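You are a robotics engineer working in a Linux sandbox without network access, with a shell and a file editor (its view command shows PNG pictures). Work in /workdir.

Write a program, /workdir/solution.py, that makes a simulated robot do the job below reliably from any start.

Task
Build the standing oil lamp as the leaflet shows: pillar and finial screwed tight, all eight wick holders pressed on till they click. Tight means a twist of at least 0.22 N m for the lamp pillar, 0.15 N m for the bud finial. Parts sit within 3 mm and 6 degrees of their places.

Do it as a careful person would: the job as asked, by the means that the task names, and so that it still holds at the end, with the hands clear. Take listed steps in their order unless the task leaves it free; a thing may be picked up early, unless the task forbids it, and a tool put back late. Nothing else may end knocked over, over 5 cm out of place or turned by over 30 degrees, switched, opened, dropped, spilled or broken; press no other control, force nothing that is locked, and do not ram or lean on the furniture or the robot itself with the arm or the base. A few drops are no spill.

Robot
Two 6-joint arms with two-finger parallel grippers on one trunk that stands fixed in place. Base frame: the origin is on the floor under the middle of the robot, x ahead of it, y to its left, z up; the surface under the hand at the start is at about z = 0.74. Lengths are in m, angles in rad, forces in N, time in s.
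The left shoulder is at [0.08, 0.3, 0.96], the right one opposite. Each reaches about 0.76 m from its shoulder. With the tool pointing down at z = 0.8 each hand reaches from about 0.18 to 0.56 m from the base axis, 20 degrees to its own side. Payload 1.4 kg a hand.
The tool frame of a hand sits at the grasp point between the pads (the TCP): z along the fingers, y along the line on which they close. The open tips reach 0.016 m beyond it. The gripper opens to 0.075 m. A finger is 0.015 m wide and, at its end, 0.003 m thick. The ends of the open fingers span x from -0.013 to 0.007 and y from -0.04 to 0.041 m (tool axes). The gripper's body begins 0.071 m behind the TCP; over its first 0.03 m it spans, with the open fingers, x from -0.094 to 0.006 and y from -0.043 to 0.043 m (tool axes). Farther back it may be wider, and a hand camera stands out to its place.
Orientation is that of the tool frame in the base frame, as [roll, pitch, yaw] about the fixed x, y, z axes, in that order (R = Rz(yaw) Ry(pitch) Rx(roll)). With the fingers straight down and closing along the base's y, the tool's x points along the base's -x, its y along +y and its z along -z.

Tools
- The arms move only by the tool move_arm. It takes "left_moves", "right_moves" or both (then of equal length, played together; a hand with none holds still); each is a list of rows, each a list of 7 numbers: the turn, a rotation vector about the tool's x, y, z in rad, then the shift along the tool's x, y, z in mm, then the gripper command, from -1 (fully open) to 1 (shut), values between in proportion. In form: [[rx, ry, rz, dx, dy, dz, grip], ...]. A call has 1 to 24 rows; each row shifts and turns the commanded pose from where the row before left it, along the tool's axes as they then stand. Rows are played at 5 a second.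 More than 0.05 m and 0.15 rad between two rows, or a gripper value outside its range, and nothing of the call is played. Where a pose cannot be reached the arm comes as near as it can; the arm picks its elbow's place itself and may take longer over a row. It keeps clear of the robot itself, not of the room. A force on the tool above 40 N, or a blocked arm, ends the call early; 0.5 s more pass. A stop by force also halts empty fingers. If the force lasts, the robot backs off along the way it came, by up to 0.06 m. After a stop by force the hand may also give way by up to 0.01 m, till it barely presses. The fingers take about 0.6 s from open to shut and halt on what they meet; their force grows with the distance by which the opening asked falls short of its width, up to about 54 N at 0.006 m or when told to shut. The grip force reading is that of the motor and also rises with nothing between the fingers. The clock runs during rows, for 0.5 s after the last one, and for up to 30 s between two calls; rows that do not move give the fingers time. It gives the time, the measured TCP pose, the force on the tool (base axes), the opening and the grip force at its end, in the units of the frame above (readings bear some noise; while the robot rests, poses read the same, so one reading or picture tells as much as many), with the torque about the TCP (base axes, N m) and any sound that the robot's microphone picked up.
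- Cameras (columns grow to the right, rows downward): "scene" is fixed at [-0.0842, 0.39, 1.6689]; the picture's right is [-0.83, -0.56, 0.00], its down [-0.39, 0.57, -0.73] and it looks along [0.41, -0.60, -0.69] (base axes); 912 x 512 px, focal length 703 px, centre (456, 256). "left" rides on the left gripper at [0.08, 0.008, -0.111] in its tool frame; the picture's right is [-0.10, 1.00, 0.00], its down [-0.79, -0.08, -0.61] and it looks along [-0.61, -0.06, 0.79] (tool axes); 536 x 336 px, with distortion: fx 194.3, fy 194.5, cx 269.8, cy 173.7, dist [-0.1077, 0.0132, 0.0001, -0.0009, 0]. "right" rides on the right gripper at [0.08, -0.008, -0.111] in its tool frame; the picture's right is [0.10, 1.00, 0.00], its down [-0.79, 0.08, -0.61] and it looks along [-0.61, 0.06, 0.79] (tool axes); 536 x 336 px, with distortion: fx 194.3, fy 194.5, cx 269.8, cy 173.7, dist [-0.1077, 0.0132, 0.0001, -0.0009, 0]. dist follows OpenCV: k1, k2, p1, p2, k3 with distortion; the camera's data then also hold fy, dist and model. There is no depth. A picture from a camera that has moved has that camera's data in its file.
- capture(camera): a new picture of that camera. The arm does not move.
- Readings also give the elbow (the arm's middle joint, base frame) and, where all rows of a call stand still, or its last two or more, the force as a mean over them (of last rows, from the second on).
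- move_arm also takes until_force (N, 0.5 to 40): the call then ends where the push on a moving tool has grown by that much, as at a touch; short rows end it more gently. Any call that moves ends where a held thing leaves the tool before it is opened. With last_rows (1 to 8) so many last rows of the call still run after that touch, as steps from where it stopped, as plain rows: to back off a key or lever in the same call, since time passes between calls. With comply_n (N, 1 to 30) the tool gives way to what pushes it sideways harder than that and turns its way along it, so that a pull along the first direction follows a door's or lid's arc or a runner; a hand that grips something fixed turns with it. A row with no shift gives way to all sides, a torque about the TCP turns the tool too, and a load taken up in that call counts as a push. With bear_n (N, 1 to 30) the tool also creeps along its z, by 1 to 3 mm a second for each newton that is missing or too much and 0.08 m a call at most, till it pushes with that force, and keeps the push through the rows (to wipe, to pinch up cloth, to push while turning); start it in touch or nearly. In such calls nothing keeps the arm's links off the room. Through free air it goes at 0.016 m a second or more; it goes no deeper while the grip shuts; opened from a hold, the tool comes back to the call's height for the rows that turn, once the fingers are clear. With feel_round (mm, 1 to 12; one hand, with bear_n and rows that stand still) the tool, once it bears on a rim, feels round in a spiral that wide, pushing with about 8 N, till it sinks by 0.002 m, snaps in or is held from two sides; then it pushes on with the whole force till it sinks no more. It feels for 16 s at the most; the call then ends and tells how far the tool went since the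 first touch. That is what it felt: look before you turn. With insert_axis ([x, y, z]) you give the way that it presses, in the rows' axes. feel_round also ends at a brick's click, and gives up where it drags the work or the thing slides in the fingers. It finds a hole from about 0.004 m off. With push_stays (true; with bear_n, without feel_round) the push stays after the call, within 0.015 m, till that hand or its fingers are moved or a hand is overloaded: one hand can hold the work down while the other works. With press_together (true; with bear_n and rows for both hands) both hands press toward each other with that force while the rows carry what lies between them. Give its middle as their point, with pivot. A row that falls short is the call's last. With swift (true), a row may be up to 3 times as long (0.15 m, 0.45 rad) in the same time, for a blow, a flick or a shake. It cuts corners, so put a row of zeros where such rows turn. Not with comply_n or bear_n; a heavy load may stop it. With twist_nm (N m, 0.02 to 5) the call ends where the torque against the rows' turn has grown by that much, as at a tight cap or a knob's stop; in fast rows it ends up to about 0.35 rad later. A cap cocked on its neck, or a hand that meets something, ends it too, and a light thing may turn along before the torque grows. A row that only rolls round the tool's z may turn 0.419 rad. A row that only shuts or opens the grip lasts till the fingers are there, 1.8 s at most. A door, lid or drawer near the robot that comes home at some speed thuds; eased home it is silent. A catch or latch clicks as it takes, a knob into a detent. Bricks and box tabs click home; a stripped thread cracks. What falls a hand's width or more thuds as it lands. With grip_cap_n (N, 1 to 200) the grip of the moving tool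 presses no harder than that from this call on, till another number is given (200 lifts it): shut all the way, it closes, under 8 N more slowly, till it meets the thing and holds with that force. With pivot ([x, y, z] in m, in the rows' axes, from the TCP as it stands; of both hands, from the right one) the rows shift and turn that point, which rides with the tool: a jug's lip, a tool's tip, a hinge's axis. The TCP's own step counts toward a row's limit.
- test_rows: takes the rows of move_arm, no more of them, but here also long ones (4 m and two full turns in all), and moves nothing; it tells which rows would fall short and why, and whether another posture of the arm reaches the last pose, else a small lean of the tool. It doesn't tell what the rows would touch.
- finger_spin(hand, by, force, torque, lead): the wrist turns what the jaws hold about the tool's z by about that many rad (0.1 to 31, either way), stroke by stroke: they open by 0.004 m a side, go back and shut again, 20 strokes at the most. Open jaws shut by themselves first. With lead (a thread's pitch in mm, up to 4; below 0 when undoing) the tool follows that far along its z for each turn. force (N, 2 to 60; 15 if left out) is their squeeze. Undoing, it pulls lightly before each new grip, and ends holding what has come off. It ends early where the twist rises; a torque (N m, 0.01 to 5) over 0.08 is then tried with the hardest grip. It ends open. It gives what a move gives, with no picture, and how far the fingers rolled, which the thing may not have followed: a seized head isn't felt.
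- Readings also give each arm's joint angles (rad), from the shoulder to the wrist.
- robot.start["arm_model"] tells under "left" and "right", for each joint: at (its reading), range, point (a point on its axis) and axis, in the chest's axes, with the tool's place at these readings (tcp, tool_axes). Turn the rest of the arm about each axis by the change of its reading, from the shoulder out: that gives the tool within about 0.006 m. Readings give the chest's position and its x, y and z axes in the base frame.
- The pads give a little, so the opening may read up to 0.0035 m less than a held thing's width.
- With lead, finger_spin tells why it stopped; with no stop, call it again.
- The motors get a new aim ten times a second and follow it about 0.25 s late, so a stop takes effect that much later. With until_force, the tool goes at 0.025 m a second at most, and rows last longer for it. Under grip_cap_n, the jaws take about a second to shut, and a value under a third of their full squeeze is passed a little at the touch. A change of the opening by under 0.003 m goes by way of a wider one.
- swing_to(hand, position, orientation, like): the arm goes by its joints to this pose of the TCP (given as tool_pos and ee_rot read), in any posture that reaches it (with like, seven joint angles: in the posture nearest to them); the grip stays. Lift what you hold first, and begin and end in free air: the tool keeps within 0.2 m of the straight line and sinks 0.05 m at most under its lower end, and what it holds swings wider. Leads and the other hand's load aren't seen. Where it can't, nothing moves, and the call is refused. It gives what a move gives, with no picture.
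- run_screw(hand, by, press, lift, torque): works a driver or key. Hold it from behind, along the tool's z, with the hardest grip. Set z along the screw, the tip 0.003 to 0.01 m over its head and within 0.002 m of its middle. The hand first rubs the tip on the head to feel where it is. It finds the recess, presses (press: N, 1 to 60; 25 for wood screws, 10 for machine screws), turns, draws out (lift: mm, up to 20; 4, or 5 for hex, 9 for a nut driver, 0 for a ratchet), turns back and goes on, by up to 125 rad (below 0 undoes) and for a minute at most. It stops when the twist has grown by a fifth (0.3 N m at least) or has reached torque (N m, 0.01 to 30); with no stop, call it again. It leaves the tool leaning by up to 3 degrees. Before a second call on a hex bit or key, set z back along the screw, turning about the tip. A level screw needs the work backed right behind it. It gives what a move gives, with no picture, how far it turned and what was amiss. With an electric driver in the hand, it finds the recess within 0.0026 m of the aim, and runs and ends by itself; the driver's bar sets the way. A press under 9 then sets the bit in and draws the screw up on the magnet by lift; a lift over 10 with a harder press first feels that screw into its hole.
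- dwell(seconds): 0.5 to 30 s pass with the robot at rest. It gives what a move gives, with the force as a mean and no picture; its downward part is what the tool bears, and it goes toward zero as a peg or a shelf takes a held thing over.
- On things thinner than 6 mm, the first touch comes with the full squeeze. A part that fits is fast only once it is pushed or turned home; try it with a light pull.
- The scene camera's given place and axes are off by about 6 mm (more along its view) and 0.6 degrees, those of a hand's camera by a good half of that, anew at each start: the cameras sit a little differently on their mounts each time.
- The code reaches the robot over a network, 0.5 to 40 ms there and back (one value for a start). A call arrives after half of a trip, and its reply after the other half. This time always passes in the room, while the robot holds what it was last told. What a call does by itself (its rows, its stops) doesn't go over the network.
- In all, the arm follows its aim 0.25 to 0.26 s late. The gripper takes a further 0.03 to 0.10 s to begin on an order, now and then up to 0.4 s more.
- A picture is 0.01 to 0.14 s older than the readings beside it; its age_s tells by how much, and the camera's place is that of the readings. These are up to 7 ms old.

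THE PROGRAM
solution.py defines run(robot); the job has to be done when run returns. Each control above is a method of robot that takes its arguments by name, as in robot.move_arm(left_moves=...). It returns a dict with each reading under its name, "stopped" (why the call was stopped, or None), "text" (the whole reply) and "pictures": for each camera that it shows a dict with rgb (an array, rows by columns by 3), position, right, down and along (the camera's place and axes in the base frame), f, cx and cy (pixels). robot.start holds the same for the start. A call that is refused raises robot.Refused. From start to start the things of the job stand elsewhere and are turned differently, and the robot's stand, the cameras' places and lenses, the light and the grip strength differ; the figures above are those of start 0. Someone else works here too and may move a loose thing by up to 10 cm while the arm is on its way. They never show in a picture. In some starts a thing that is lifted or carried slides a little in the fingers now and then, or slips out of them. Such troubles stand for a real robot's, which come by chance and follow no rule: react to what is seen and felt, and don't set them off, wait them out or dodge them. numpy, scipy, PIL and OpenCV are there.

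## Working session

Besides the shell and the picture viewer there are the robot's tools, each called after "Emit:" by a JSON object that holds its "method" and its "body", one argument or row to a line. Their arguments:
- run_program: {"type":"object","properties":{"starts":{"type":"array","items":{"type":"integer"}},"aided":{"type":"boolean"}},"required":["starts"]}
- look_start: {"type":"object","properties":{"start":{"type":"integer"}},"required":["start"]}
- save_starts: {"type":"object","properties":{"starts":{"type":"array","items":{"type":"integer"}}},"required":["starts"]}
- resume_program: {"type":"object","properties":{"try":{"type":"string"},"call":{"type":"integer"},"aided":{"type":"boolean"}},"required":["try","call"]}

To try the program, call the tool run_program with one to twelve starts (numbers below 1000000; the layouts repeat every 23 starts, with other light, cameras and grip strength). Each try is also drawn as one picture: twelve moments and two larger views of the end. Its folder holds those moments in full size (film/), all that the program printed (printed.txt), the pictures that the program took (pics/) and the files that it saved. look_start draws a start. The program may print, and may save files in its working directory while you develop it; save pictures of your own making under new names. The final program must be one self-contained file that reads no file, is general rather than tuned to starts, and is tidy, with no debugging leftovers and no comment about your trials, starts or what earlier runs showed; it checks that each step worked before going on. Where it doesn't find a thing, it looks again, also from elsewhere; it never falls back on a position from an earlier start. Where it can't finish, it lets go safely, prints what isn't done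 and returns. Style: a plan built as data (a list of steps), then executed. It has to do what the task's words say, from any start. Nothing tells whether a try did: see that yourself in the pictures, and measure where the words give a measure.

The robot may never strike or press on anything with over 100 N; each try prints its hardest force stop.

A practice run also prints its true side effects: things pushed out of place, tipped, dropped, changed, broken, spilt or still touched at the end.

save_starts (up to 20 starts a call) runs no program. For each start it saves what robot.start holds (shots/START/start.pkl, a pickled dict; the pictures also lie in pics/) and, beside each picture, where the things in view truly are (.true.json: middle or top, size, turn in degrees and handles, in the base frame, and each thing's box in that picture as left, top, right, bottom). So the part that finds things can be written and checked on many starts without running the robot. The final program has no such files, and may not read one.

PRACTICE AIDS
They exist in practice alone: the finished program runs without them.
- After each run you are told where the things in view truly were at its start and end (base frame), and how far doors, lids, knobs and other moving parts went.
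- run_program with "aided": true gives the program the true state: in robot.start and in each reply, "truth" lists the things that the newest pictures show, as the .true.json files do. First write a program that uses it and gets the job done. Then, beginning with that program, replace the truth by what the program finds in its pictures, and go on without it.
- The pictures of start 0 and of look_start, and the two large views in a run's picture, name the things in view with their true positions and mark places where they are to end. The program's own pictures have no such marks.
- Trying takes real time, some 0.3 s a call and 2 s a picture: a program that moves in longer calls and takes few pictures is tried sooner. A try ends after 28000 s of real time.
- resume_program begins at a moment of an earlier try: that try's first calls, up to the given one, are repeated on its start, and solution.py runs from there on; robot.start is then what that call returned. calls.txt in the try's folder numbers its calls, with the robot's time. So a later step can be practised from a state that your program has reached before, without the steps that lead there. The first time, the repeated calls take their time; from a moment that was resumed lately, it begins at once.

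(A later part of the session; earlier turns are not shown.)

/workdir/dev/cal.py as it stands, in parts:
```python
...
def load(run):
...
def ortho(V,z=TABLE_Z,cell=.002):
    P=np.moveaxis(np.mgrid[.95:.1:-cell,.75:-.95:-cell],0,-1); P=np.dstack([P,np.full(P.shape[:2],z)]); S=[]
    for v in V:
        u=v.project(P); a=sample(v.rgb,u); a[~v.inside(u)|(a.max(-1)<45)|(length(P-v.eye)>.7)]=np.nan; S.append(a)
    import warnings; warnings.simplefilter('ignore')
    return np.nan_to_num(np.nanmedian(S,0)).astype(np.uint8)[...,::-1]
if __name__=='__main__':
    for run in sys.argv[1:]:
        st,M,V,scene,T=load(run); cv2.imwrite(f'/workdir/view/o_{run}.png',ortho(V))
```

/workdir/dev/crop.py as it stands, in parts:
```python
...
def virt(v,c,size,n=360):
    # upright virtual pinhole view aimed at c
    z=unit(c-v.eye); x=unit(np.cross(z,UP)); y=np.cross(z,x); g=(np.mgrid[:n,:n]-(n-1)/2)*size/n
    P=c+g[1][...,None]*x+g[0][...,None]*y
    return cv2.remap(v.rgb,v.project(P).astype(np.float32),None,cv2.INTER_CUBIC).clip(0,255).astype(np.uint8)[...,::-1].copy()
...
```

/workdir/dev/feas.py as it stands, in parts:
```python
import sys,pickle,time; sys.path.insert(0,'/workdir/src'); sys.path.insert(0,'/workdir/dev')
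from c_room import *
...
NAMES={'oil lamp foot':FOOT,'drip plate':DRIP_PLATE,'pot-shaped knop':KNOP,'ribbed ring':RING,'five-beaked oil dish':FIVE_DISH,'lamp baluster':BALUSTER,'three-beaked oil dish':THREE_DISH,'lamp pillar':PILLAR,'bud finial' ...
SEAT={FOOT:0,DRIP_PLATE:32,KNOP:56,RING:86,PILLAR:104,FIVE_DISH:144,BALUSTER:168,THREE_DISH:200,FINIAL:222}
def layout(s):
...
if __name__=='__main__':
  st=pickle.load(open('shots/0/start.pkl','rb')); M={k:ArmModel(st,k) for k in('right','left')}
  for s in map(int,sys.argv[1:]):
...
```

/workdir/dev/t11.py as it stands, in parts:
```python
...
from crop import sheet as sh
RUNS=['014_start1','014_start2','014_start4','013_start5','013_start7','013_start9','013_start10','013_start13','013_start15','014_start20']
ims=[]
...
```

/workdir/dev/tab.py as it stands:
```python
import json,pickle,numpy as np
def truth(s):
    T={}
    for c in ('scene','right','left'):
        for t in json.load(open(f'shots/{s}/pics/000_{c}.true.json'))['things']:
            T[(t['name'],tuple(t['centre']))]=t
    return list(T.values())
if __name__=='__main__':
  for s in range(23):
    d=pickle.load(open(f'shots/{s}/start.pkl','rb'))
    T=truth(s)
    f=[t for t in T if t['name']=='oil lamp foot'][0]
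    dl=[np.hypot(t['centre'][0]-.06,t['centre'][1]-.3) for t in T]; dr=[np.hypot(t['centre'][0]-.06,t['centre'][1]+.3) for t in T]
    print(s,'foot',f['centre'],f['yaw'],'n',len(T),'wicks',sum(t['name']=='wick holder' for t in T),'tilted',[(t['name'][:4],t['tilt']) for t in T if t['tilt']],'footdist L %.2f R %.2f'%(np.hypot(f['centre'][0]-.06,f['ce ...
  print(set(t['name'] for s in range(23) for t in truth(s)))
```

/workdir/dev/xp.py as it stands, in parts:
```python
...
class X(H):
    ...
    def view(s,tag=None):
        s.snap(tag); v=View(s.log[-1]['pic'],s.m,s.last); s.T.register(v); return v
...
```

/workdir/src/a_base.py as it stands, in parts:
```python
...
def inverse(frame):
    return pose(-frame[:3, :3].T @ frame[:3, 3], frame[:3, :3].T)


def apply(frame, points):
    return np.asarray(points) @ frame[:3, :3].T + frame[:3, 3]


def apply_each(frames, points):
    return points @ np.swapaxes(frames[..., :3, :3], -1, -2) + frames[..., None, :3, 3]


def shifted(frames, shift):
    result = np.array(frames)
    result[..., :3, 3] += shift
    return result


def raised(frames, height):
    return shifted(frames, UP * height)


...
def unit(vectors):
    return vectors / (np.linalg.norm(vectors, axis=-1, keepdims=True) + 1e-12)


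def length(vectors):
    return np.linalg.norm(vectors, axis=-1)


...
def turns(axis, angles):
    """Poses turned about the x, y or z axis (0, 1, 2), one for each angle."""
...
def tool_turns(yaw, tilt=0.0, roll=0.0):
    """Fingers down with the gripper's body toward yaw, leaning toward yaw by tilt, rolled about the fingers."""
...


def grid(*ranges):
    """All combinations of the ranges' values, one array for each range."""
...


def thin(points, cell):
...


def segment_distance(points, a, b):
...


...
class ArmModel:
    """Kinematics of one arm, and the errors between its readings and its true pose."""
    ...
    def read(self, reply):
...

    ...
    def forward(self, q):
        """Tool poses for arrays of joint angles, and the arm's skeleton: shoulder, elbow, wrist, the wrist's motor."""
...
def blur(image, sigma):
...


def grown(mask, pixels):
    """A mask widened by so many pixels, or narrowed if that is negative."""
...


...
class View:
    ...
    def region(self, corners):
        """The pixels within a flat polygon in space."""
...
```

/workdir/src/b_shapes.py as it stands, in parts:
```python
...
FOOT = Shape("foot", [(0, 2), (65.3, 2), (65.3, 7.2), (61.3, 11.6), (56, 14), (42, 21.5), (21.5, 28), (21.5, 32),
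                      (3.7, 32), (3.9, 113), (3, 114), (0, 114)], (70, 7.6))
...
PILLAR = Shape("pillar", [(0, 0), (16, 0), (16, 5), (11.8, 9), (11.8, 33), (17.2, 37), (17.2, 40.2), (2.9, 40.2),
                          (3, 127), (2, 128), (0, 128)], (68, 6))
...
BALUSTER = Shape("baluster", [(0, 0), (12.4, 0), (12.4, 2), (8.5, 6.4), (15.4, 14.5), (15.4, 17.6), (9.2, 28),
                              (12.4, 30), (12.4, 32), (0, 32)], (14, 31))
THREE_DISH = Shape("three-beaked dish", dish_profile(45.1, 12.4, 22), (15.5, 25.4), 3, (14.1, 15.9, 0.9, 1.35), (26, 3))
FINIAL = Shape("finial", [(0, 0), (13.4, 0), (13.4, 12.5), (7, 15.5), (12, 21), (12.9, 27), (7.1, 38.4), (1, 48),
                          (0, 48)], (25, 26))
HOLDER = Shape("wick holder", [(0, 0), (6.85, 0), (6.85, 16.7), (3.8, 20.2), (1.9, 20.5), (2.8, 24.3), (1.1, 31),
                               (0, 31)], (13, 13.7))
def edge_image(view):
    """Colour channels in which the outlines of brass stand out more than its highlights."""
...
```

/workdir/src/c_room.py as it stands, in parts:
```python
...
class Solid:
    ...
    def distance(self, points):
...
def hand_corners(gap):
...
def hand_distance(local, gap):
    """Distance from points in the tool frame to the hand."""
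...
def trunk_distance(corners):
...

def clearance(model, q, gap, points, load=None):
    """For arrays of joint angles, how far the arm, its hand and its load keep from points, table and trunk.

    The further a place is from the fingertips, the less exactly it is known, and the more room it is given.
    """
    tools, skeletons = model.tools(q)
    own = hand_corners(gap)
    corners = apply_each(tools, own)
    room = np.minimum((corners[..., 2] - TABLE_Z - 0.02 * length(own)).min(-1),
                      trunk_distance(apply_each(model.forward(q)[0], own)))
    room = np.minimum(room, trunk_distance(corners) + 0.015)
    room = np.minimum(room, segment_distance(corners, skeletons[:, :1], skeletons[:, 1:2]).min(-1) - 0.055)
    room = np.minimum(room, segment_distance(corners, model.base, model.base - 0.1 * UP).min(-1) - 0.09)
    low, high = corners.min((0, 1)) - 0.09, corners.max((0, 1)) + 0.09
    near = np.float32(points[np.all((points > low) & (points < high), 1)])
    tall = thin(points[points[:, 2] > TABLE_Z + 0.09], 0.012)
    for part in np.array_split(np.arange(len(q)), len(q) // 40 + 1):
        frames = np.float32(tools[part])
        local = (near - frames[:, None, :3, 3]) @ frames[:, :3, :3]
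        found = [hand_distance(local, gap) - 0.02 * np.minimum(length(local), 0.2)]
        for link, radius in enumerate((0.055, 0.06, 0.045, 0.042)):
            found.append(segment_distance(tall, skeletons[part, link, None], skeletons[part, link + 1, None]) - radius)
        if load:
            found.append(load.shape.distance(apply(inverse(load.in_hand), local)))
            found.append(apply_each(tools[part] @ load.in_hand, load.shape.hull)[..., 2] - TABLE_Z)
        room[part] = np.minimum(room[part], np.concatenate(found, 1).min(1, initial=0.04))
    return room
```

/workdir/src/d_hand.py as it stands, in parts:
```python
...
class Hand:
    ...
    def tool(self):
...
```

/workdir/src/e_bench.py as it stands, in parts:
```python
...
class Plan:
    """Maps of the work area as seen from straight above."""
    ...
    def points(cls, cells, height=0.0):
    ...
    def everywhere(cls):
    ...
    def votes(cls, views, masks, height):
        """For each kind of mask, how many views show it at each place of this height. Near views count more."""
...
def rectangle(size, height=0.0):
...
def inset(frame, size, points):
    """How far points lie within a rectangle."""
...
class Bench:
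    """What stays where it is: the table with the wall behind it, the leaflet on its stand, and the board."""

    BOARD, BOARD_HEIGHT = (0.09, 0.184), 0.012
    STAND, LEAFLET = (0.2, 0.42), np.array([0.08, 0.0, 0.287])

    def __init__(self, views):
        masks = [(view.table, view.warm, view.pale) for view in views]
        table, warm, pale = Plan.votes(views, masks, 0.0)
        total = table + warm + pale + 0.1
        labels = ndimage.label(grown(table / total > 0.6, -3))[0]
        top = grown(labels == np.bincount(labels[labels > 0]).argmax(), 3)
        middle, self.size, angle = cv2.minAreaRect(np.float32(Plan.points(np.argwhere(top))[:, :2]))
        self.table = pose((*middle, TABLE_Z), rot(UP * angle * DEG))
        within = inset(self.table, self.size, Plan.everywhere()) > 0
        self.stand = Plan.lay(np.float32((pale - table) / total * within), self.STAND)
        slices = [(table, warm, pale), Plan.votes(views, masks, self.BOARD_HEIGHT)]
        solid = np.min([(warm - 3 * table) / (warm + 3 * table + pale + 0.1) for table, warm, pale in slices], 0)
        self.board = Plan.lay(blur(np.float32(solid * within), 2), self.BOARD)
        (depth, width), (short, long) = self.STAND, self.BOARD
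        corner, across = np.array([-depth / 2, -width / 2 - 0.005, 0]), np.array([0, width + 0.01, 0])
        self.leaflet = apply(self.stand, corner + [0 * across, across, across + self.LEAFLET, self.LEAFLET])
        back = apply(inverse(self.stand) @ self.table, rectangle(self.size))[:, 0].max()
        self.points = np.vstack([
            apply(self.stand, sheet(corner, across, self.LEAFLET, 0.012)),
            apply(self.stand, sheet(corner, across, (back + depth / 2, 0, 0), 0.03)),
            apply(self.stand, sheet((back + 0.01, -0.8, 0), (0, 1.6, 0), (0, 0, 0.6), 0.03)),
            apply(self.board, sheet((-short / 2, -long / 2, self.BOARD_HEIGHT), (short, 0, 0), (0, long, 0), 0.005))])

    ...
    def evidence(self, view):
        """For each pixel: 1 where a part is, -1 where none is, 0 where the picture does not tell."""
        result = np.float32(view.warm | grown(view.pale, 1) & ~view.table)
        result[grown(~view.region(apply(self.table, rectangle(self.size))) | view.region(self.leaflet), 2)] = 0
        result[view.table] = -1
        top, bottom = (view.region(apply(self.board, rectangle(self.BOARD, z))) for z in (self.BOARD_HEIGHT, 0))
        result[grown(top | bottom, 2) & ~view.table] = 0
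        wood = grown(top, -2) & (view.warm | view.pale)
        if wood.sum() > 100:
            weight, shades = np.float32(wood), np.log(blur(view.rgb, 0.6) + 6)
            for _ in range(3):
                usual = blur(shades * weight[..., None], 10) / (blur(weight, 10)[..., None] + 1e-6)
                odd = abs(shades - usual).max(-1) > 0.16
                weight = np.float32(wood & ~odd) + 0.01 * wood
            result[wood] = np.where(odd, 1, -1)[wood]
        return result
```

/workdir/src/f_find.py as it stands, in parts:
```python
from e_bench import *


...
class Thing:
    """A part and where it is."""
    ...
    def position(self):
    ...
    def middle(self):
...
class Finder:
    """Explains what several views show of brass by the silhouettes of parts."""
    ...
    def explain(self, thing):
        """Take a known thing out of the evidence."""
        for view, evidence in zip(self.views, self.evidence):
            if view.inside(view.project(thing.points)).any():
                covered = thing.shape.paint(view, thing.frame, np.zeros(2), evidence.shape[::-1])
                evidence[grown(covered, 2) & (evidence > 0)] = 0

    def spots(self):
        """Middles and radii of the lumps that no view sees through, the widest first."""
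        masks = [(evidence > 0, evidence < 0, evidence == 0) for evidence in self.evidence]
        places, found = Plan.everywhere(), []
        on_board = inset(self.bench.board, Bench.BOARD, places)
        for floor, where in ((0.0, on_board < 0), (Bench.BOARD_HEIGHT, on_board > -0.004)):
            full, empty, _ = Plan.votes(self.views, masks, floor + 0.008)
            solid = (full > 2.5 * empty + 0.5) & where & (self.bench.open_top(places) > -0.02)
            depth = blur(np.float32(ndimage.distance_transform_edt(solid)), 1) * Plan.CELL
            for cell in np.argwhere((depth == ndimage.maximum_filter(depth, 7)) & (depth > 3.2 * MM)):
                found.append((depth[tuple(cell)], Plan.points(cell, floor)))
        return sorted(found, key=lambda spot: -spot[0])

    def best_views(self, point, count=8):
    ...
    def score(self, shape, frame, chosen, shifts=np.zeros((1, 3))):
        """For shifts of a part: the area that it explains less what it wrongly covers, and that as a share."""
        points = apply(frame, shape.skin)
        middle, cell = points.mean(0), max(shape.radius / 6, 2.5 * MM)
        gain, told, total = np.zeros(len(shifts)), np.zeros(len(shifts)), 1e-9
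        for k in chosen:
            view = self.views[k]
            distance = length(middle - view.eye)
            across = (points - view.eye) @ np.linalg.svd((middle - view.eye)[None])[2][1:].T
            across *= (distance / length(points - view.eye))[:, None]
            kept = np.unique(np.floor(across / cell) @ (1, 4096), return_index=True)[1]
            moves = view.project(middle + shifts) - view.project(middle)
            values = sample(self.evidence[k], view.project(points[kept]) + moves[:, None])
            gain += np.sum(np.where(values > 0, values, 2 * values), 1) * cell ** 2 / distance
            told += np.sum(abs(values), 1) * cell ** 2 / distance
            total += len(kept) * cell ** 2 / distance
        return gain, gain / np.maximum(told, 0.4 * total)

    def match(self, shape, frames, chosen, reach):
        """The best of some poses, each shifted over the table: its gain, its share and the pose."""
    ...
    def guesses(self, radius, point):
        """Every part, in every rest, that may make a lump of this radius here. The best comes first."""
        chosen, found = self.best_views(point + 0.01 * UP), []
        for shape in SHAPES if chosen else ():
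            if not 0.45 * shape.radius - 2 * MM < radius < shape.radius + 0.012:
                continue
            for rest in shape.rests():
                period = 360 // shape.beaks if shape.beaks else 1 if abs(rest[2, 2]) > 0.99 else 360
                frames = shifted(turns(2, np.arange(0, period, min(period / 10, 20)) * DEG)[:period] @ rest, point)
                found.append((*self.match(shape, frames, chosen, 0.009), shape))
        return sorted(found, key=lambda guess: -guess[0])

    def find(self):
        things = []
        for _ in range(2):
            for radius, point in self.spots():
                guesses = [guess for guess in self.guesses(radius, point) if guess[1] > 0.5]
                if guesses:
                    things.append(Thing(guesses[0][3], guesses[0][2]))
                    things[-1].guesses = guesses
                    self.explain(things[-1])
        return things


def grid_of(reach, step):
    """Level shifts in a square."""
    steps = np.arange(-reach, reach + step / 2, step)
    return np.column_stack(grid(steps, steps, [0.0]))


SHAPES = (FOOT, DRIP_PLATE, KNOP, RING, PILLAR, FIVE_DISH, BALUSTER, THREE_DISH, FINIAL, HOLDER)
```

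```bash
cd /workdir; python - <<'E'
s=open('src/e_bench.py').read()
old=s[s.index("        result = np.float32(view.warm |"):s.index("        result[view.table] = -1")]
new='''        result = np.float32(view.warm | ~grown(grown(~view.table & ~view.warm & ~view.pale, -4), 8))
        beyond = ~view.region(apply(self.table, rectangle(self.size)))
        for face in self.faces:
            beyond |= view.region(face)
        result[grown(beyond, 2)] = 0
'''
s=s.replace(old,new)
old=s[s.index("        self.leaflet = apply("):s.index("        back = apply(inverse")]
new='''        edge = corner + [(0, 0, 0), self.LEAFLET, (depth, 0, 0)]
        self.faces = [apply(self.stand, face) for face in (
            edge, edge + across, np.vstack([edge[:2], edge[1::-1] + across]))]
'''
s=s.replace(old,new)
open('src/e_bench.py','w').write(s)
s=open('src/f_find.py').read()
s=s.replace("np.sum(np.where(values > 0, values, 2 * values), 1)","np.sum(values, 1)")
s=s.replace("                found.append((*self.match(shape, frames, chosen, 0.009), shape))","""                gain, share, frame = self.match(shape, frames, chosen, 0.009)
                found.append((gain * (1 if rest[2, 2] > 0.99 else 0.85), share, frame, shape))""")
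open('src/f_find.py','w').write(s)
E
cat > dev/t12.py <<'E'
from cal import *
from f_find import *
from feas import NAMES
RUNS=['014_start1','014_start2','014_start4','013_start5','013_start7','013_start9','013_start10','013_start13','013_start15','014_start20']
def align(th,T):
    a=[];b=[]
    for x in th:
        if x.shape in(FOOT,DRIP_PLATE,KNOP):
            for t in T:
                if NAMES[t['name']] is x.shape: a.append(t['centre'][:2]); b.append(x.position[:2])
    a,b=np.array(a)@(1,1j),np.array(b)@(1,1j); r=np.sum((b-b.mean())*np.conj(a-a.mean())); r/=abs(r)
    return lambda p:(lambda z:np.array([z.real,z.imag]))((p[0]+1j*p[1]-a.mean())*r+b.mean())
for run in [RUNS[int(i)] for i in sys.argv[1:]]:
    st,M,V,scene,T=load(run); t=time.time(); B=Bench(V); F=Finder(B,V); th=F.find(); print(run,'%.1fs'%(time.time()-t),len(th),'holders',' '.join('%.2f'%x.guesses[0][1] for x in th if x.shape is HOLDER))
    A=align(th,T); im=np.ascontiguousarray(ortho(V,TABLE_Z+.01)); px=lambda P:np.int32(np.c_[(.75-P[:,1])/.002,(.95-P[:,0])/.002]+.5)
    cv2.polylines(im,[px(apply(B.board,rectangle(B.BOARD)))],1,(0,0,255))
    for x in th:
        t=min(T,key=lambda t:length(A(t['centre'])-x.middle[:2])); d=(x.middle[:2]-A(t['centre']))/MM; g=x.guesses
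        cv2.polylines(im,[cv2.convexHull(px(x.points))],1,(255,0,255))
        bad=NAMES[t['name']] is not x.shape or length(d)>(12 if x.shape.beaks else 6) or (t['tilt']>0)==x.upright
        nx=[h for h in g[1:] if h[3] is not x.shape]
        if bad or (nx and nx[0][0]>.93*g[0][0]): print('  ','BAD' if bad else '   ',t['name'][:8],'as',x.shape.name[:8],d.round(),'up %.1f share %.2f'%(x.frame[2,2],g[0][1]),*['%s %.1f %.2f'%(h[3].name[:5],h[2][2,2],h[0]/g[0][0]) for h in nx[:1]])
    for t in T:
        if min(length(A(t['centre'])-x.middle[:2]) for x in th)>.012: print('   MISSED',t['name'],t['centre'])
    cv2.imwrite(f'/workdir/view/o_{run}.png',im)
E
export OMP_NUM_THREADS=1; (python dev/t12.py 0 1 2 > /tmp/a & python dev/t12.py 3 4 7 >/tmp/b; wait); cat /tmp/a /tmp/b
```

```text
014_start1 14.9s 17 holders 0.94 0.84 0.85 0.90 0.89 0.79 0.71 0.50
   BAD oil lamp as foot [-31.  62.] up 1.0 share 1.00 five- 1.0 0.93
   BAD five-bea as five-bea [-23.  69.] up 1.0 share 1.00 foot 1.0 0.89
   BAD drip pla as drip pla [-33.  61.] up 1.0 share 1.00 five- 1.0 0.89
   BAD three-be as drip pla [-28.  69.] up 1.0 share 0.90 three 1.0 1.00
   BAD wick hol as knop [-30. -29.] up 1.0 share 1.00 ribbe 1.0 0.73
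   BAD wick hol as knop [ 27. -24.] up 1.0 share 0.87 ribbe 1.0 0.98
   BAD wick hol as pillar [ -7. -50.] up 1.0 share 0.88 finia 1.0 0.67
   BAD wick hol as finial [  8. -44.] up 1.0 share 1.00 balus 1.0 0.97
   BAD lamp bal as baluster [-27.  64.] up 1.0 share 0.99 finia 1.0 0.94
   BAD wick hol as wick hol [-1. 37.] up 1.0 share 0.94
   BAD wick hol as wick hol [16. 29.] up 1.0 share 0.84
   BAD pot-shap as wick hol [-4.  5.] up 1.0 share 0.85
   BAD wick hol as wick hol [-26.  63.] up 1.0 share 0.90
   BAD wick hol as wick hol [-31.  62.] up 1.0 share 0.89
   BAD wick hol as wick hol [ 26. -30.] up 1.0 share 0.79
   BAD wick hol as wick hol [-26.  64.] up 1.0 share 0.71
   BAD pot-shap as wick hol [61. 25.] up 1.0 share 0.50
   MISSED oil lamp foot [0.574, -0.04, 0.797]
   MISSED drip plate [0.71, -0.125, 0.752]
   MISSED ribbed ring [0.433, -0.206, 0.749]
   MISSED five-beaked oil dish [0.463, 0.097, 0.752]
   MISSED lamp baluster [0.283, -0.003, 0.756]
   MISSED three-beaked oil dish [0.773, -0.299, 0.751]
   MISSED lamp pillar [0.681, -0.37, 0.804]
   MISSED bud finial [0.61, -0.337, 0.764]
   MISSED wick holder [0.359, 0.033, 0.755]
   MISSED wick holder [0.66, -0.256, 0.755]
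   MISSED wick holder [0.578, -0.229, 0.755]
   MISSED wick holder [0.443, -0.1, 0.767]
   MISSED wick holder [0.552, -0.201, 0.767]
   MISSED wick holder [0.376, -0.12, 0.755]
   MISSED wick holder [0.31, 0.128, 0.755]
014_start2 16.1s 16 holders 0.95 0.93 0.83 0.89 0.88 0.80
       three-be as three-be [-10.   2.] up 1.0 share 1.00 drip  1.0 0.97
       lamp bal as baluster [ 2. -1.] up 1.0 share 0.99 finia 1.0 0.94
   BAD wick hol as finial [ 4. -0.] up -0.0 share 0.52 ribbe 0.0 0.98
   BAD lamp pil as wick hol [-33. -56.] up 1.0 share 0.83
   MISSED wick holder [0.216, -0.39, 0.755]
014_start4 13.8s 16 holders 0.91 0.80 0.77 0.89 0.79 0.71 0.81
       bud fini as finial [ 2. -2.] up 1.0 share 0.98 balus 1.0 0.97
       lamp bal as baluster [ 2. -1.] up 1.0 share 0.99 finia 1.0 0.93
013_start5 13.6s 17 holders 0.93 0.98 0.90 0.95 0.95 0.80 0.93 0.74
       oil lamp as foot [-1. -0.] up 1.0 share 1.00 five- 1.0 0.95
       three-be as three-be [-0.  2.] up 1.0 share 1.00 drip  1.0 0.97
       bud fini as finial [ 3. -2.] up 1.0 share 0.99 balus 1.0 0.99
       lamp bal as baluster [-1. -3.] up 1.0 share 0.99 finia 1.0 0.98
   BAD lamp pil as wick hol [29. 47.] up 1.0 share 0.95
   BAD wick hol as wick hol [ 6. -1.] up 1.0 share 0.95
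013_start7 14.3s 19 holders 0.86 0.94 0.81 0.79 0.86 0.88 0.74 0.92 0.63 0.52
       bud fini as finial [3. 1.] up 1.0 share 0.97 balus 1.0 0.97
       lamp bal as baluster [ 1. -1.] up 1.0 share 0.99 finia 1.0 0.94
   BAD wick hol as wick hol [-82. -17.] up 1.0 share 0.81
   BAD wick hol as wick hol [  91. -128.] up 0.0 share 0.63
   BAD three-be as wick hol [ -39. -178.] up 0.0 share 0.52
013_start13 14.3s 16 holders 0.98 0.99 0.94 0.75 0.80 0.73 0.62
   BAD bud fini as finial [6. 4.] up 1.0 share 0.90 balus 1.0 0.96
   BAD wick hol as wick hol [-23.  45.] up 0.0 share 0.98
   MISSED wick holder [0.433, 0.033, 0.755]
```

```bash
cd /workdir; python - <<'E'
s=open('src/e_bench.py').read()
s=s.replace("        result[view.table] = -1\n","""        shades = edge_image(view)
        contrast = length(shades - np.median(shades[view.table], 0)) if view.table.any() else 0 * result
        halo = grown(view.table, 2) & (contrast < 0.45 * cv2.dilate(contrast, np.ones((5, 5))))
        result[view.table | halo] = -1
""").replace("result[grown(top | bottom, 2) & ~view.table] = 0","result[grown(top | bottom, 2) & (result > 0)] = 0")
open('src/e_bench.py','w').write(s)
E
cat > dev/t13.py <<'E'
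from cal import *
from f_find import *
from crop import virt,sheet as sh
ims=[]
for run,c in (('014_start4',(.366,-.302,.767)),('013_start13',(.426,.032,.767)),('014_start2',(.215,-.385,.75))):
    st,M,V,scene,T=load(run); c=np.array(c); B=Bench(V); F=Finder(B,V); ks=F.best_views(c,8)
    ims+=[virt(V[k],c,.12,200) for k in ks]
    for k in ks: V[k].rgb=np.dstack([F.evidence[k]*127+127]*3); ims.append(virt(V[k],c,.12,200))
cv2.imwrite('/workdir/view/a.png',sh(ims,8))
E
OMP_NUM_THREADS=1 python dev/t13.py
```

```text
(no output)
```

View /workdir/view/a.png

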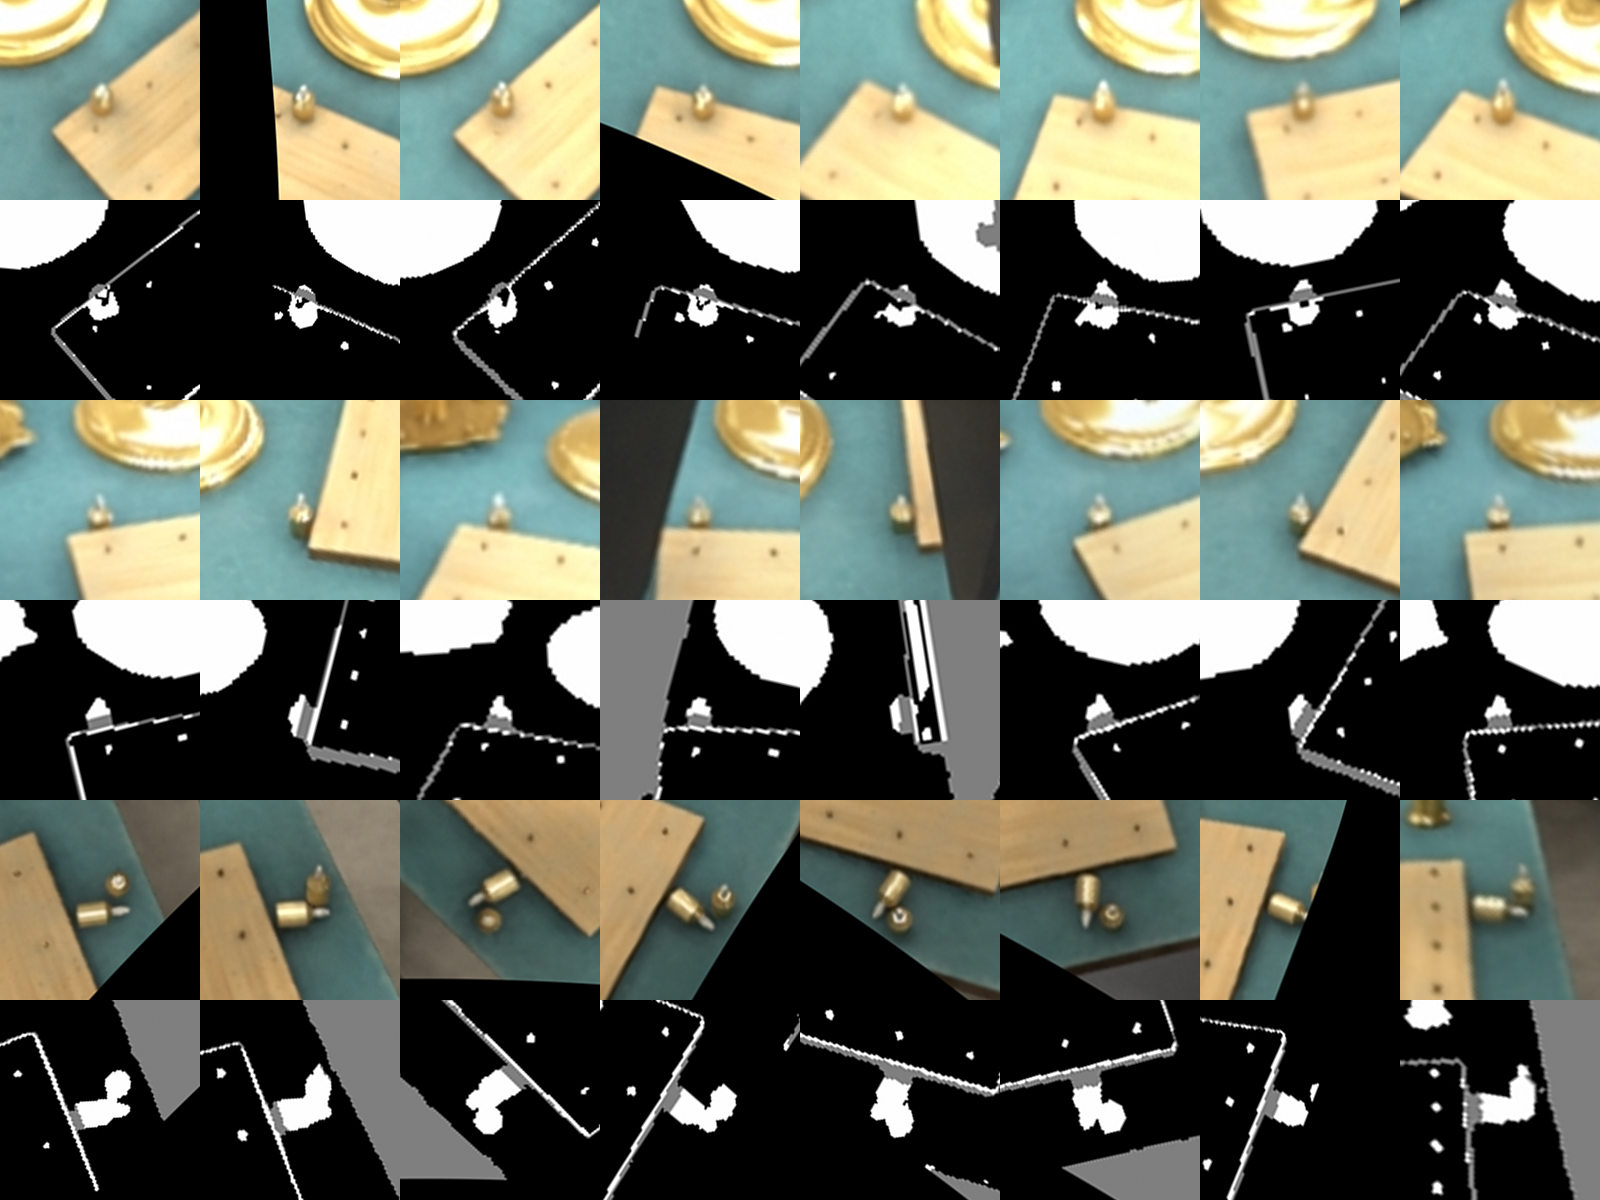

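```bash
cd /workdir; python - <<'E'
s=open('src/e_bench.py').read()
s=s.replace("(0.09, 0.184), 0.012","(0.086, 0.18), 0.012")
old=s[s.index("        result[grown(top | bottom, 2)"):]
new='''        result[grown(top | bottom, 2) & (result > 0)] = 0
        low, wood = result.copy(), grown(grown(grown(top, -1) & ~view.table, -5), 3)
        wood = grown(top, -2) & (view.warm | view.pale) & wood
        if wood.sum() > 100:
            weight, shades = np.float32(wood), np.log(blur(view.rgb, 0.6) + 6)
            for _ in range(3):
                usual = blur(shades * weight[..., None], 10) / (blur(weight, 10)[..., None] + 1e-6)
                odd = (abs(shades - usual).max(-1) > 0.16) & wood
                weight = np.float32(wood & ~odd) + 0.01 * wood
            result[wood] = np.where(grown(grown(odd, 2), -2), 1, -1)[wood]
        return np.dstack([low, result])
'''
s=s.replace(old,new).replace('''0 where the picture does not tell."""''','''0 where the picture does not tell.

        The first layer speaks of places lower than the board's top, which it may hide; the second of all above.
        """''')
s=s.replace('''        low, wood = result.copy(), grown(grown(grown(top, -1) & ~view.table, -5), 3)
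        wood = grown(top, -2) & (view.warm | view.pale) & wood
''','''        low, wood = result.copy(), grown(top & (view.warm | view.pale), -2)
''')
open('src/e_bench.py','w').write(s)
s=open('src/f_find.py').read()
s=s.replace("evidence.shape[::-1])","view.table.shape[::-1])").replace("evidence[grown(covered, 2) & (evidence > 0)] = 0","evidence[grown(covered, 2)[..., None] & (evidence > 0)] = 0")
old=s[s.index("        masks = [(evidence > 0"):s.index("            solid = (full")]
new='''        places, found = Plan.everywhere(), []
        on_board = inset(self.bench.board, Bench.BOARD, places)
        for layer, (floor, where) in enumerate([(0.0, on_board < 0), (Bench.BOARD_HEIGHT, on_board > -0.004)]):
            masks = [(evidence[..., layer] > 0, evidence[..., layer] < 0) for evidence in self.evidence]
            full, empty = Plan.votes(self.views, masks, floor + 0.009)
'''
s=s.replace(old,new)
s=s.replace("moves[:, None])\n","moves[:, None])\n            values = np.where(points[kept, 2] < TABLE_Z + Bench.BOARD_HEIGHT, values[..., 0], values[..., 1])\n")
s=s.replace("gain * (1 if rest","gain * max(share, 0) ** 2 * (1 if rest")
open('src/f_find.py','w').write(s)
s=open('dev/t12.py').read().replace("in(FOOT,DRIP_PLATE,KNOP)","in(FOOT,PILLAR,RING)")
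open('dev/t12.py','w').write(s)
E
export OMP_NUM_THREADS=1; (python dev/t12.py 0 1 2 5 6 > /tmp/a & python dev/t12.py 3 4 7 8 9 >/tmp/b; wait); cat /tmp/a /tmp/b | head -70
```

```text
014_start1 14.9s 17 holders 0.71 0.87 0.68 0.62 0.89 0.81 0.68 0.69
   BAD lamp pil as finial [-0.  0.] up 1.0 share 0.97 pilla 1.0 0.95
       lamp bal as baluster [1. 0.] up 1.0 share 0.92 finia 1.0 0.98
   BAD wick hol as wick hol [ 43. -35.] up 1.0 share 0.68
014_start2 14.3s 17 holders 0.94 0.94 0.76 0.70 0.79 0.72 0.59 0.64
   BAD five-bea as foot [39. -7.] up 1.0 share 0.98 drip  1.0 0.72
   BAD ribbed r as five-bea [14. 38.] up 1.0 share 0.94 drip  1.0 0.78
   BAD oil lamp as drip pla [ 70. -35.] up 1.0 share 0.99 three 1.0 0.76
   BAD drip pla as three-be [-5.  8.] up 1.0 share 0.96 drip  1.0 0.24
   BAD lamp bal as knop [63.  3.] up 1.0 share 0.98 ribbe 1.0 0.72
   BAD ribbed r as ribbed r [ 32. 174.] up 1.0 share 0.96 wick  1.0 0.44
   BAD wick hol as pillar [86. 10.] up 1.0 share 0.87 finia 1.0 0.77
   BAD wick hol as ribbed r [-39.  -4.] up 0.0 share 0.99 finia 1.0 0.71
   BAD lamp bal as finial [ 35. 168.] up 1.0 share 0.93 balus 1.0 0.91
   BAD oil lamp as wick hol [-66.  52.] up 0.0 share 0.94
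   BAD wick hol as wick hol [  4. -30.] up 0.0 share 0.94
   BAD wick hol as wick hol [ -6. -38.] up 1.0 share 0.76
   BAD lamp bal as wick hol [14. 44.] up 1.0 share 0.70
   BAD lamp bal as wick hol [52. 68.] up 1.0 share 0.79
   BAD oil lamp as wick hol [-13. -25.] up 1.0 share 0.72
   BAD wick hol as wick hol [-40.  48.] up 1.0 share 0.59
   BAD lamp bal as wick hol [-15.  75.] up 1.0 share 0.64
   MISSED oil lamp foot [0.437, -0.334, 0.797]
   MISSED pot-shaped knop [0.308, -0.221, 0.755]
   MISSED ribbed ring [0.452, -0.011, 0.749]
   MISSED five-beaked oil dish [0.431, -0.152, 0.752]
   MISSED lamp baluster [0.275, -0.057, 0.756]
   MISSED three-beaked oil dish [0.423, -0.72, 0.751]
   MISSED lamp pillar [0.272, -0.534, 0.804]
   MISSED bud finial [0.298, -0.713, 0.764]
   MISSED wick holder [0.227, -0.152, 0.755]
   MISSED wick holder [0.216, -0.39, 0.755]
   MISSED wick holder [0.328, -0.463, 0.747]
   MISSED wick holder [0.257, -0.182, 0.755]
   MISSED wick holder [0.295, -0.157, 0.755]
   MISSED wick holder [0.382, -0.535, 0.755]
   MISSED wick holder [0.23, -0.378, 0.747]
014_start4 13.7s 17 holders 0.66 0.83 0.94 0.70 0.69 0.62 0.83 0.83
   BAD five-bea as foot [ 23. -94.] up 1.0 share 0.98 drip  1.0 0.72
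   BAD five-bea as five-bea [12. 98.] up 1.0 share 0.96 drip  1.0 0.74
   BAD lamp pil as drip pla [ 2. 42.] up 1.0 share 1.00 three 1.0 0.77
   BAD bud fini as three-be [-12. -35.] up 1.0 share 0.94 drip  1.0 0.29
   BAD ribbed r as knop [-29. -13.] up 1.0 share 0.98 ribbe 1.0 0.66
   BAD ribbed r as ribbed r [ 29. 142.] up 1.0 share 0.99 finia 1.0 0.41
   BAD wick hol as pillar [98. 21.] up 1.0 share 0.96 finia 1.0 0.73
   BAD wick hol as ribbed r [39. 20.] up 0.0 share 0.97 finia 1.0 0.94
   BAD ribbed r as baluster [27. 47.] up 1.0 share 0.90 finia 1.0 0.94
   BAD wick hol as wick hol [-98.  -5.] up 1.0 share 0.66
   BAD wick hol as wick hol [-13.  10.] up 1.0 share 0.83
   BAD lamp bal as wick hol [ 31. -17.] up 1.0 share 0.94
   BAD pot-shap as wick hol [-40.  40.] up 1.0 share 0.70
   BAD wick hol as wick hol [-18. -22.] up 1.0 share 0.69
   BAD wick hol as wick hol [-56. -45.] up 1.0 share 0.62
   BAD pot-shap as wick hol [-48.  -4.] up 1.0 share 0.83
   BAD wick hol as wick hol [-26.  52.] up 1.0 share 0.83
   MISSED oil lamp foot [0.49, -0.312, 0.797]
   MISSED drip plate [0.502, -0.507, 0.752]
   MISSED pot-shaped knop [0.288, -0.2, 0.755]
   MISSED ribbed ring [0.34, -0.043, 0.749]
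   MISSED five-beaked oil dish [0.473, -0.115, 0.752]
   MISSED lamp baluster [0.341, -0.138, 0.756]
   MISSED three-beaked oil dish [0.51, -0.68, 0.751]
   MISSED lamp pillar [0.417, -0.441, 0.804]
   MISSED bud finial [0.413, -0.533, 0.764]
   MISSED wick holder [0.267, -0.313, 0.755]
   MISSED wick holder [0.306, -0.456, 0.755]
   MISSED wick holder [0.291, -0.414, 0.755]
   MISSED wick holder [0.261, -0.357, 0.755]
   MISSED wick holder [0.303, -0.489, 0.755]
   MISSED wick holder [0.304, -0.633, 0.755]
```

```bash
cd /workdir; python - <<'E'
s=open('src/f_find.py').read()
old=s[s.index("    def find(self):"):s.index("def grid_of")]
new='''    def find(self, wanted):
        """Things of the wanted shapes as far as they are seen, and whatever else stands about."""
        lumps = []
        for _ in range(2):
            for radius, point in self.spots():
                guesses = [guess for guess in self.guesses(radius, point) if guess[1] > 0.1]
                if guesses and guesses[0][1] > 0.4:
                    lumps.append(guesses)
                    self.explain(Thing(guesses[0][3], guesses[0][2]))
        choice = [[next((guess for guess in lump if guess[3] is shape), None) for shape in wanted] for lump in lumps]
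        worth = np.array([[guess[0] / lump[0][0] * lump[0][1] if guess else 0 for guess in row]
                          for lump, row in zip(lumps, choice)]).reshape(len(lumps), len(wanted))
        self.worth = worth
        taken = {i: choice[i][j] for i, j in zip(*linear_sum_assignment(-worth)) if worth[i, j] > 0.25}
        return ([Thing(guess[3], guess[2]) for guess in taken.values()],
                [Thing(lump[0][3], lump[0][2]) for i, lump in enumerate(lumps) if i not in taken])


'''
s=s.replace(old,new).replace("from e_bench import *","from e_bench import *\nfrom scipy.optimize import linear_sum_assignment").replace("max(share, 0) ** 2 * (1 if rest[2, 2] > 0.99 else 0.85)","max(share, 0) * (1 if rest[2, 2] > 0.99 else 0.75)")
open('src/f_find.py','w').write(s)
E
cat > dev/t12.py <<'E'
from cal import *
from f_find import *
from feas import NAMES
RUNS=['014_start1','014_start2','014_start4','013_start5','013_start7','013_start9','013_start10','013_start13','013_start15','014_start20']
def align(th,T):
    a=[];b=[]
    for x in th:
        if x.shape in(FOOT,DRIP_PLATE,KNOP):
            for t in T:
                if NAMES[t['name']] is x.shape: a.append(t['centre'][:2]); b.append(x.position[:2])
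    a,b=np.array(a)@(1,1j),np.array(b)@(1,1j); r=np.sum((b-b.mean())*np.conj(a-a.mean())); r/=abs(r)
    return lambda p:(lambda z:np.array([z.real,z.imag]))((p[0]+1j*p[1]-a.mean())*r+b.mean())
if __name__=='__main__':
 for run in [RUNS[int(i)] for i in sys.argv[1:]]:
    st,M,V,scene,T=load(run); t=time.time(); B=Bench(V); F=Finder(B,V); th,ex=F.find(SHAPES+(HOLDER,)*7); W=F.worth
    i,j=linear_sum_assignment(-W); mg=[]
    for a,b in zip(i,j):
        if b<9: X=W.copy(); X[a,b]=-9; u,v=linear_sum_assignment(-X); mg.append((W[i,j].sum()-X[u,v].sum(),SHAPES[b].name[:5]))
    print(run,'%.1fs'%(time.time()-t),len(th),len(ex),'margin %.2f %s'%min(mg),'holders',' '.join('%.2f'%w for w in W[i,j][j>8]))
    A=align(th,T); O=[]; pickle.dump((B,[(x.shape.name,x.frame) for x in th]),open(f'/workdir/runs/{run}/found.pkl','wb'))
    for x in th:
        t=min(T,key=lambda t:length(A(t['centre'])-x.middle[:2])); d=(x.middle[:2]-A(t['centre']))/MM
        bad=NAMES[t['name']] is not x.shape or length(d)>(14 if x.shape.beaks else 6) or (t['tilt']>0)==x.upright
        if bad and not(x.shape is HOLDER and length(d)>20): O.append('%s as %s %s up %.1f'%(t['name'][:8],x.shape.name[:8],d.round(),x.frame[2,2]))
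    for t in T:
        if min(length(A(t['centre'])-x.middle[:2]) for x in th)>.014: O.append('MISSED %s %s'%(t['name'],t['centre']))
    if O or ex: print('    ',O[:5],[(x.shape.name,x.position) for x in ex])
E
export OMP_NUM_THREADS=1; (python dev/t12.py 0 1 2 5 6 > /tmp/a & python dev/t12.py 3 4 7 8 9 >/tmp/b; wait); cat /tmp/a /tmp/b | head -70
```

```text
014_start1 14.6s 17 0 margin 0.12 balus holders 0.71 0.87 0.68 0.62 0.89 0.81 0.68 0.69
014_start2 14.3s 17 0 margin 0.06 balus holders 0.94 0.94 0.76 0.70 0.79 0.72 0.59 0.64
014_start4 14.1s 17 0 margin 0.12 balus holders 0.66 0.83 0.94 0.70 0.69 0.62 0.83 0.83
013_start9 14.1s 17 0 margin 0.21 balus holders 0.75 0.71 0.78 0.81 0.90 0.62 0.67 0.81
013_start10 13.4s 17 0 margin 0.16 balus holders 0.75 0.82 0.75 0.74 0.64 0.74 0.71 0.52
013_start5 14.0s 17 0 margin 0.32 balus holders 0.79 0.72 0.78 0.74 0.88 0.85 0.73 0.95
013_start7 13.7s 17 0 margin 0.16 balus holders 0.72 0.75 0.74 0.74 0.89 0.63 0.73 0.83
013_start13 13.6s 17 0 margin 0.04 balus holders 0.96 0.96 0.85 0.69 0.70 0.61 0.51 0.85
013_start15 13.8s 17 0 margin 0.15 balus holders 0.96 0.96 0.83 0.77 0.69 0.72 0.65 0.89
014_start20 14.4s 17 0 margin 0.22 balus holders 0.84 0.78 0.75 0.67 0.69 0.74 0.74 0.60
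```

```bash
cd /workdir; python - <<'E'
s=open('src/c_room.py').read()
old=s[s.index("def clearance("):]
new='''def own_clearance(model, q, gap):
    """For arrays of joint angles, how far the hand keeps from the table, the trunk and its own arm.

    The further a place is from the fingertips, the less exactly it is known, and the more room it is given.
    """
    (tools, skeletons), own = model.tools(q), hand_corners(gap)
    corners = apply_each(tools, own)
    return np.min([(corners[..., 2] - TABLE_Z - 0.03 * length(own)).min(-1) + 0.002,
                   trunk_distance(apply_each(model.forward(q)[0], own)), trunk_distance(corners) + 0.015,
                   segment_distance(corners, skeletons[:, :1], skeletons[:, 1:2]).min(-1) - 0.055,
                   segment_distance(corners, model.base, model.base - 0.1 * UP).min(-1) - 0.09], 0)


def clearance(model, q, gap, points, load=None):
    """For arrays of joint angles, how far the arm, its hand and its load keep from points."""
    tools, skeletons = model.tools(q)
    corners, room = apply_each(tools, hand_corners(gap)), np.full(len(q), 0.04)
    tall = thin(points[points[:, 2] > TABLE_Z + 0.09], 0.012)
    for part in np.array_split(np.arange(len(q)), len(q) // 30 + 1) if len(q) else ():
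        def near(cloud, places, reach):
            return np.float32(cloud[np.all((cloud > places.min((0, 1)) - reach) & (cloud < places.max((0, 1)) + reach), 1)])

        frames = np.float32(tools[part])
        local = (near(points, corners[part], 0.12 if load else 0.04) - frames[:, None, :3, 3]) @ frames[:, :3, :3]
        found = [hand_distance(local, gap) - 0.02 * np.minimum(length(local), 0.2)]
        beside = near(tall, skeletons[part], 0.1)
        for link, radius in enumerate((0.055, 0.06, 0.045, 0.042)):
            found.append(segment_distance(beside, skeletons[part, link, None], skeletons[part, link + 1, None]) - radius)
        if load:
            found.append(load.shape.distance(apply(inverse(load.in_hand), local)))
            found.append(apply_each(tools[part] @ load.in_hand, load.shape.hull)[..., 2] - TABLE_Z)
        room[part] = np.concatenate(found, 1).min(1, initial=0.04)
    return room
'''
s=s.replace(old,new)
open('src/c_room.py','w').write(s)
E
cat > src/g_plan.py <<'E'
from f_find import *
from scipy.sparse.csgraph import dijkstra


# ---------------------------------------------------------------- choosing grasps and ways

class Space:
    """What one arm can do among given obstacles, with a given opening and load."""

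    FREE = 0.02

    def __init__(self, model, points, gap, load=None):
        self.model, self.points, self.gap, self.load = model, points, gap, load

    def room(self, q):
        room = np.where(self.model.margin(q) > DEG, own_clearance(self.model, q, self.gap), -1.0)
        free = room > -0.01
        room[free] = np.minimum(room[free], clearance(self.model, q[free], self.gap, self.points, self.load))
        return room

    def room_at(self, tools):
        q, margin = self.model.postures(tools)
        return np.where(margin > DEG, self.room(q), -1.0)

    def cost(self, tools, lifts, close=np.zeros((0, 3))):
        """How awkward tool poses are, with the lifts from them; inf where they cannot be done.

        The points in close are known better than the rest and may be passed more closely.
        """
        flat = tools.reshape(-1, 4, 4)
        postures = [self.model.postures(raised(flat, lift)) for lift in lifts]
        margin = np.min([margin for _, margin in postures], 0)
        cost = np.where(margin > 1.5 * DEG, 3 * np.exp(-np.maximum(margin, 0) / (6 * DEG)), np.inf)
        checks = [(lambda q: own_clearance(self.model, q, self.gap), 2 * MM, 2 * MM),
                  (lambda q: clearance(self.model, q, self.gap, close), 0.3 * MM, 1.5 * MM),
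                  (lambda q: clearance(self.model, q, self.gap, self.points), 1 * MM, 4 * MM)]
        for check, least, scale in checks:
            room = np.full(len(flat), np.inf)
            for q, _ in postures:
                alive = np.isfinite(cost) & (room > least)
                room[alive] = np.minimum(room[alive], check(q[alive]))
            cost += np.where(room > least, 4 * np.exp((least - np.maximum(room, least)) / scale), np.inf)
        return cost.reshape(tools.shape[:-2])

    def way_out(self, tool):
        """The end of the best straight way from a pose into free air."""
        distances, back = np.arange(0, 0.16, 0.008), -tool[:3, 2]
        if self.room_at(tool[None])[0] >= self.FREE:
            return tool
        inward, ends = unit((self.model.base - tool[:3, 3]) * (1, 1, 0)), []
        for way in (UP + back, UP, back, UP + inward, 0.3 * UP + inward):
            line = shifted(np.tile(tool, (len(distances), 1, 1)), np.outer(distances, unit(way)))
            room = self.room_at(line)
            worst = np.minimum.accumulate(np.minimum(room, 0.005))
            worth = np.minimum(room, self.FREE + 0.002) - 0.04 * distances + 6 * (worst - worst[0])
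            ends.append((worth.max(), line[worth.argmax()]))
        return max(ends, key=lambda end: end[0])[1]

    def line(self, first, last, step):
        """Postures between two, so that no corner of the hand goes further than a step."""
        corners = apply_each(self.model.forward(np.linspace(first, last, 4))[0], hand_corners(self.gap))
        return np.linspace(first, last, int(length(np.diff(corners, axis=0)).sum(0).max() / step) + 2)

    def route(self, start, goal):
        """The postures at the corners of a free way, and the least room on it. None if there is no way."""
        tools = self.model.tools(np.linspace(start, goal, 5))[0]
        index, inward, up = grid(range(5), (0, 0.05, 0.12, 0.2, 0.3), (0, 0.04, 0.09, 0.15, 0.24))
        shifts = unit((self.model.base - tools[index, :3, 3]) * (1, 1, 0)) * inward[:, None] + np.outer(up, UP)
        vias, margin = self.model.postures(shifted(tools[index], shifts))
        vias, ends, nodes = vias[margin > 3 * DEG], np.array([start, goal]), None
        room = self.room(np.vstack([ends, vias]))
        for wanted in (self.FREE - 0.003, 0.009, 0.004):
            usable = np.r_[True, True, room[2:] > wanted + 0.003]
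            nodes, needs = np.vstack([ends, vias])[usable], np.minimum(room[usable] - 0.001, wanted)
            places = self.model.forward(nodes)[0][:, :3, 3]
            costs = length(places[:, None] - places) + 0.05 * length(nodes[:, None] - nodes) + 0.03
            checked = {}
            while len(checked) < 250:
                total, before = dijkstra(costs, indices=0, return_predecessors=True)
                if not np.isfinite(total[1]):
                    break
                path = [1]
                while path[0]:
                    path.insert(0, before[path[0]])
                for a, b in zip(path, path[1:]):
                    if (a, b) not in checked:
                        checked[a, b] = self.room(self.line(nodes[a], nodes[b], 0.012)).min()
                    if checked[a, b] < min(needs[a], needs[b]):
                        costs[a, b] = costs[b, a] = np.inf
                        break
                else:
                    return nodes[path], [checked[edge] for edge in zip(path, path[1:])]
        return None


class Grasps:
    """The ways to hold a part: tool poses in its frame, by kind (rows) and by turn about its axis (columns)."""

    SPINS = np.arange(0, 360, 12) * DEG

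    def __init__(self, shape, upright=True):
        heights = (shape.grip_height, 0.09, 0.112) if shape is PILLAR and upright else (
            0.021 if shape is PILLAR else shape.grip_height,)
        if upright:
            self.height, self.tilt, depth = grid(heights, np.arange(-25, 81, 5) * DEG, (0.009,))
            self.cost = ((self.tilt - 20 * DEG) / (40 * DEG)) ** 2 + 20 * (self.height - heights[0])
        else:
            self.height, self.tilt, depth = grid(heights, np.arange(-180, 180, 5) * DEG, (0.009, 0.012, 0.0145))
            self.cost = 200 * (depth - 0.009)
        self.width = 0.0236 if shape is PILLAR and not upright else shape.grip_width
        kinds = tool_turns(0 * self.tilt, self.tilt)
        self.kinds = shifted(kinds, np.outer(self.height, UP) - kinds[:, :3, 2] * depth[:, None])

    def tools(self, frame, spins=SPINS):
        return frame @ turns(2, spins) @ self.kinds[:, None]
E
cat > dev/t14.py <<'E'
import sys,pickle,time; sys.path.insert(0,'/workdir/src'); sys.path.insert(0,'/workdir/dev')
from g_plan import *
from feas import layout,SEAT
st=pickle.load(open('shots/0/start.pkl','rb')); M=[ArmModel(st,k) for k in('right','left')]
def rng(G,c): t=G.tilt[np.isfinite(c).any(1)]/DEG; return '%d..%d/%.1f'%(t.min(),t.max(),c.min()) if len(t) else '-'
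for s in map(int,sys.argv[1:]):
    T,f,fix=layout(s); T=[Thing(*x) for x in T]; o=[]; t0=time.time()
    order=list(SEAT); lamp=lambda k:[sh.cloud+f+UP*SEAT[sh]*MM for sh in order[:k]]
    for x in T:
        if x.shape is FOOT: continue
        k=order.index(x.shape) if x.shape in order else 6
        others=[y.points for y in T if y is not x and y.shape is not FOOT and (order.index(y.shape) if y.shape in order else 6.5)>k]
        if x.shape is HOLDER: others=[y.points for y in T if y.shape in(BALUSTER,THREE_DISH,FINIAL)]
        pts=np.vstack([fix]+lamp(k)+others); G=Grasps(x.shape)
        C=[Space(m,pts,G.width+.01).cost(G.tools(x.frame),(0,.03),x.points) for m in M]
        if min(c.min() for c in C)>3: o.append('%s r%.2f %s'%(x.shape.name[:5],min(length((x.position-m.base)[:2]) for m in M),' '.join(rng(G,c) for c in C)))
    print(s,'%.0fs'%(time.time()-t0),' | '.join(o),flush=True)
E
export OMP_NUM_THREADS=1; (python dev/t14.py 0 1 2 3 4 5 6 7 8 9 10 11 > /tmp/a & python dev/t14.py 12 13 14 15 16 17 18 19 20 21 22 >/tmp/b; wait); cat /tmp/a /tmp/b | head -70
```

```text
0 3s 
1 3s three r0.72 - -
2 3s wick  r0.19 - -
3 3s 
4 3s 
5 3s 
6 2s 
7 3s wick  r0.50 40..50/3.3 40..50/3.3 | wick  r0.37 - -
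8 4s wick  r0.22 - -
9 3s three r0.71 - - | wick  r0.72 - -
10 3s 
11 4s wick  r0.33 - -
12 4s 
13 3s wick  r0.72 - - | wick  r0.46 - -
14 3s 
15 4s wick  r0.34 - -
16 3s 
17 3s wick  r0.18 - -
18 3s 
19 4s balus r0.22 - - | wick  r0.34 - - | wick  r0.46 - -
20 4s wick  r0.38 - -
21 3s 
22 4s 
```

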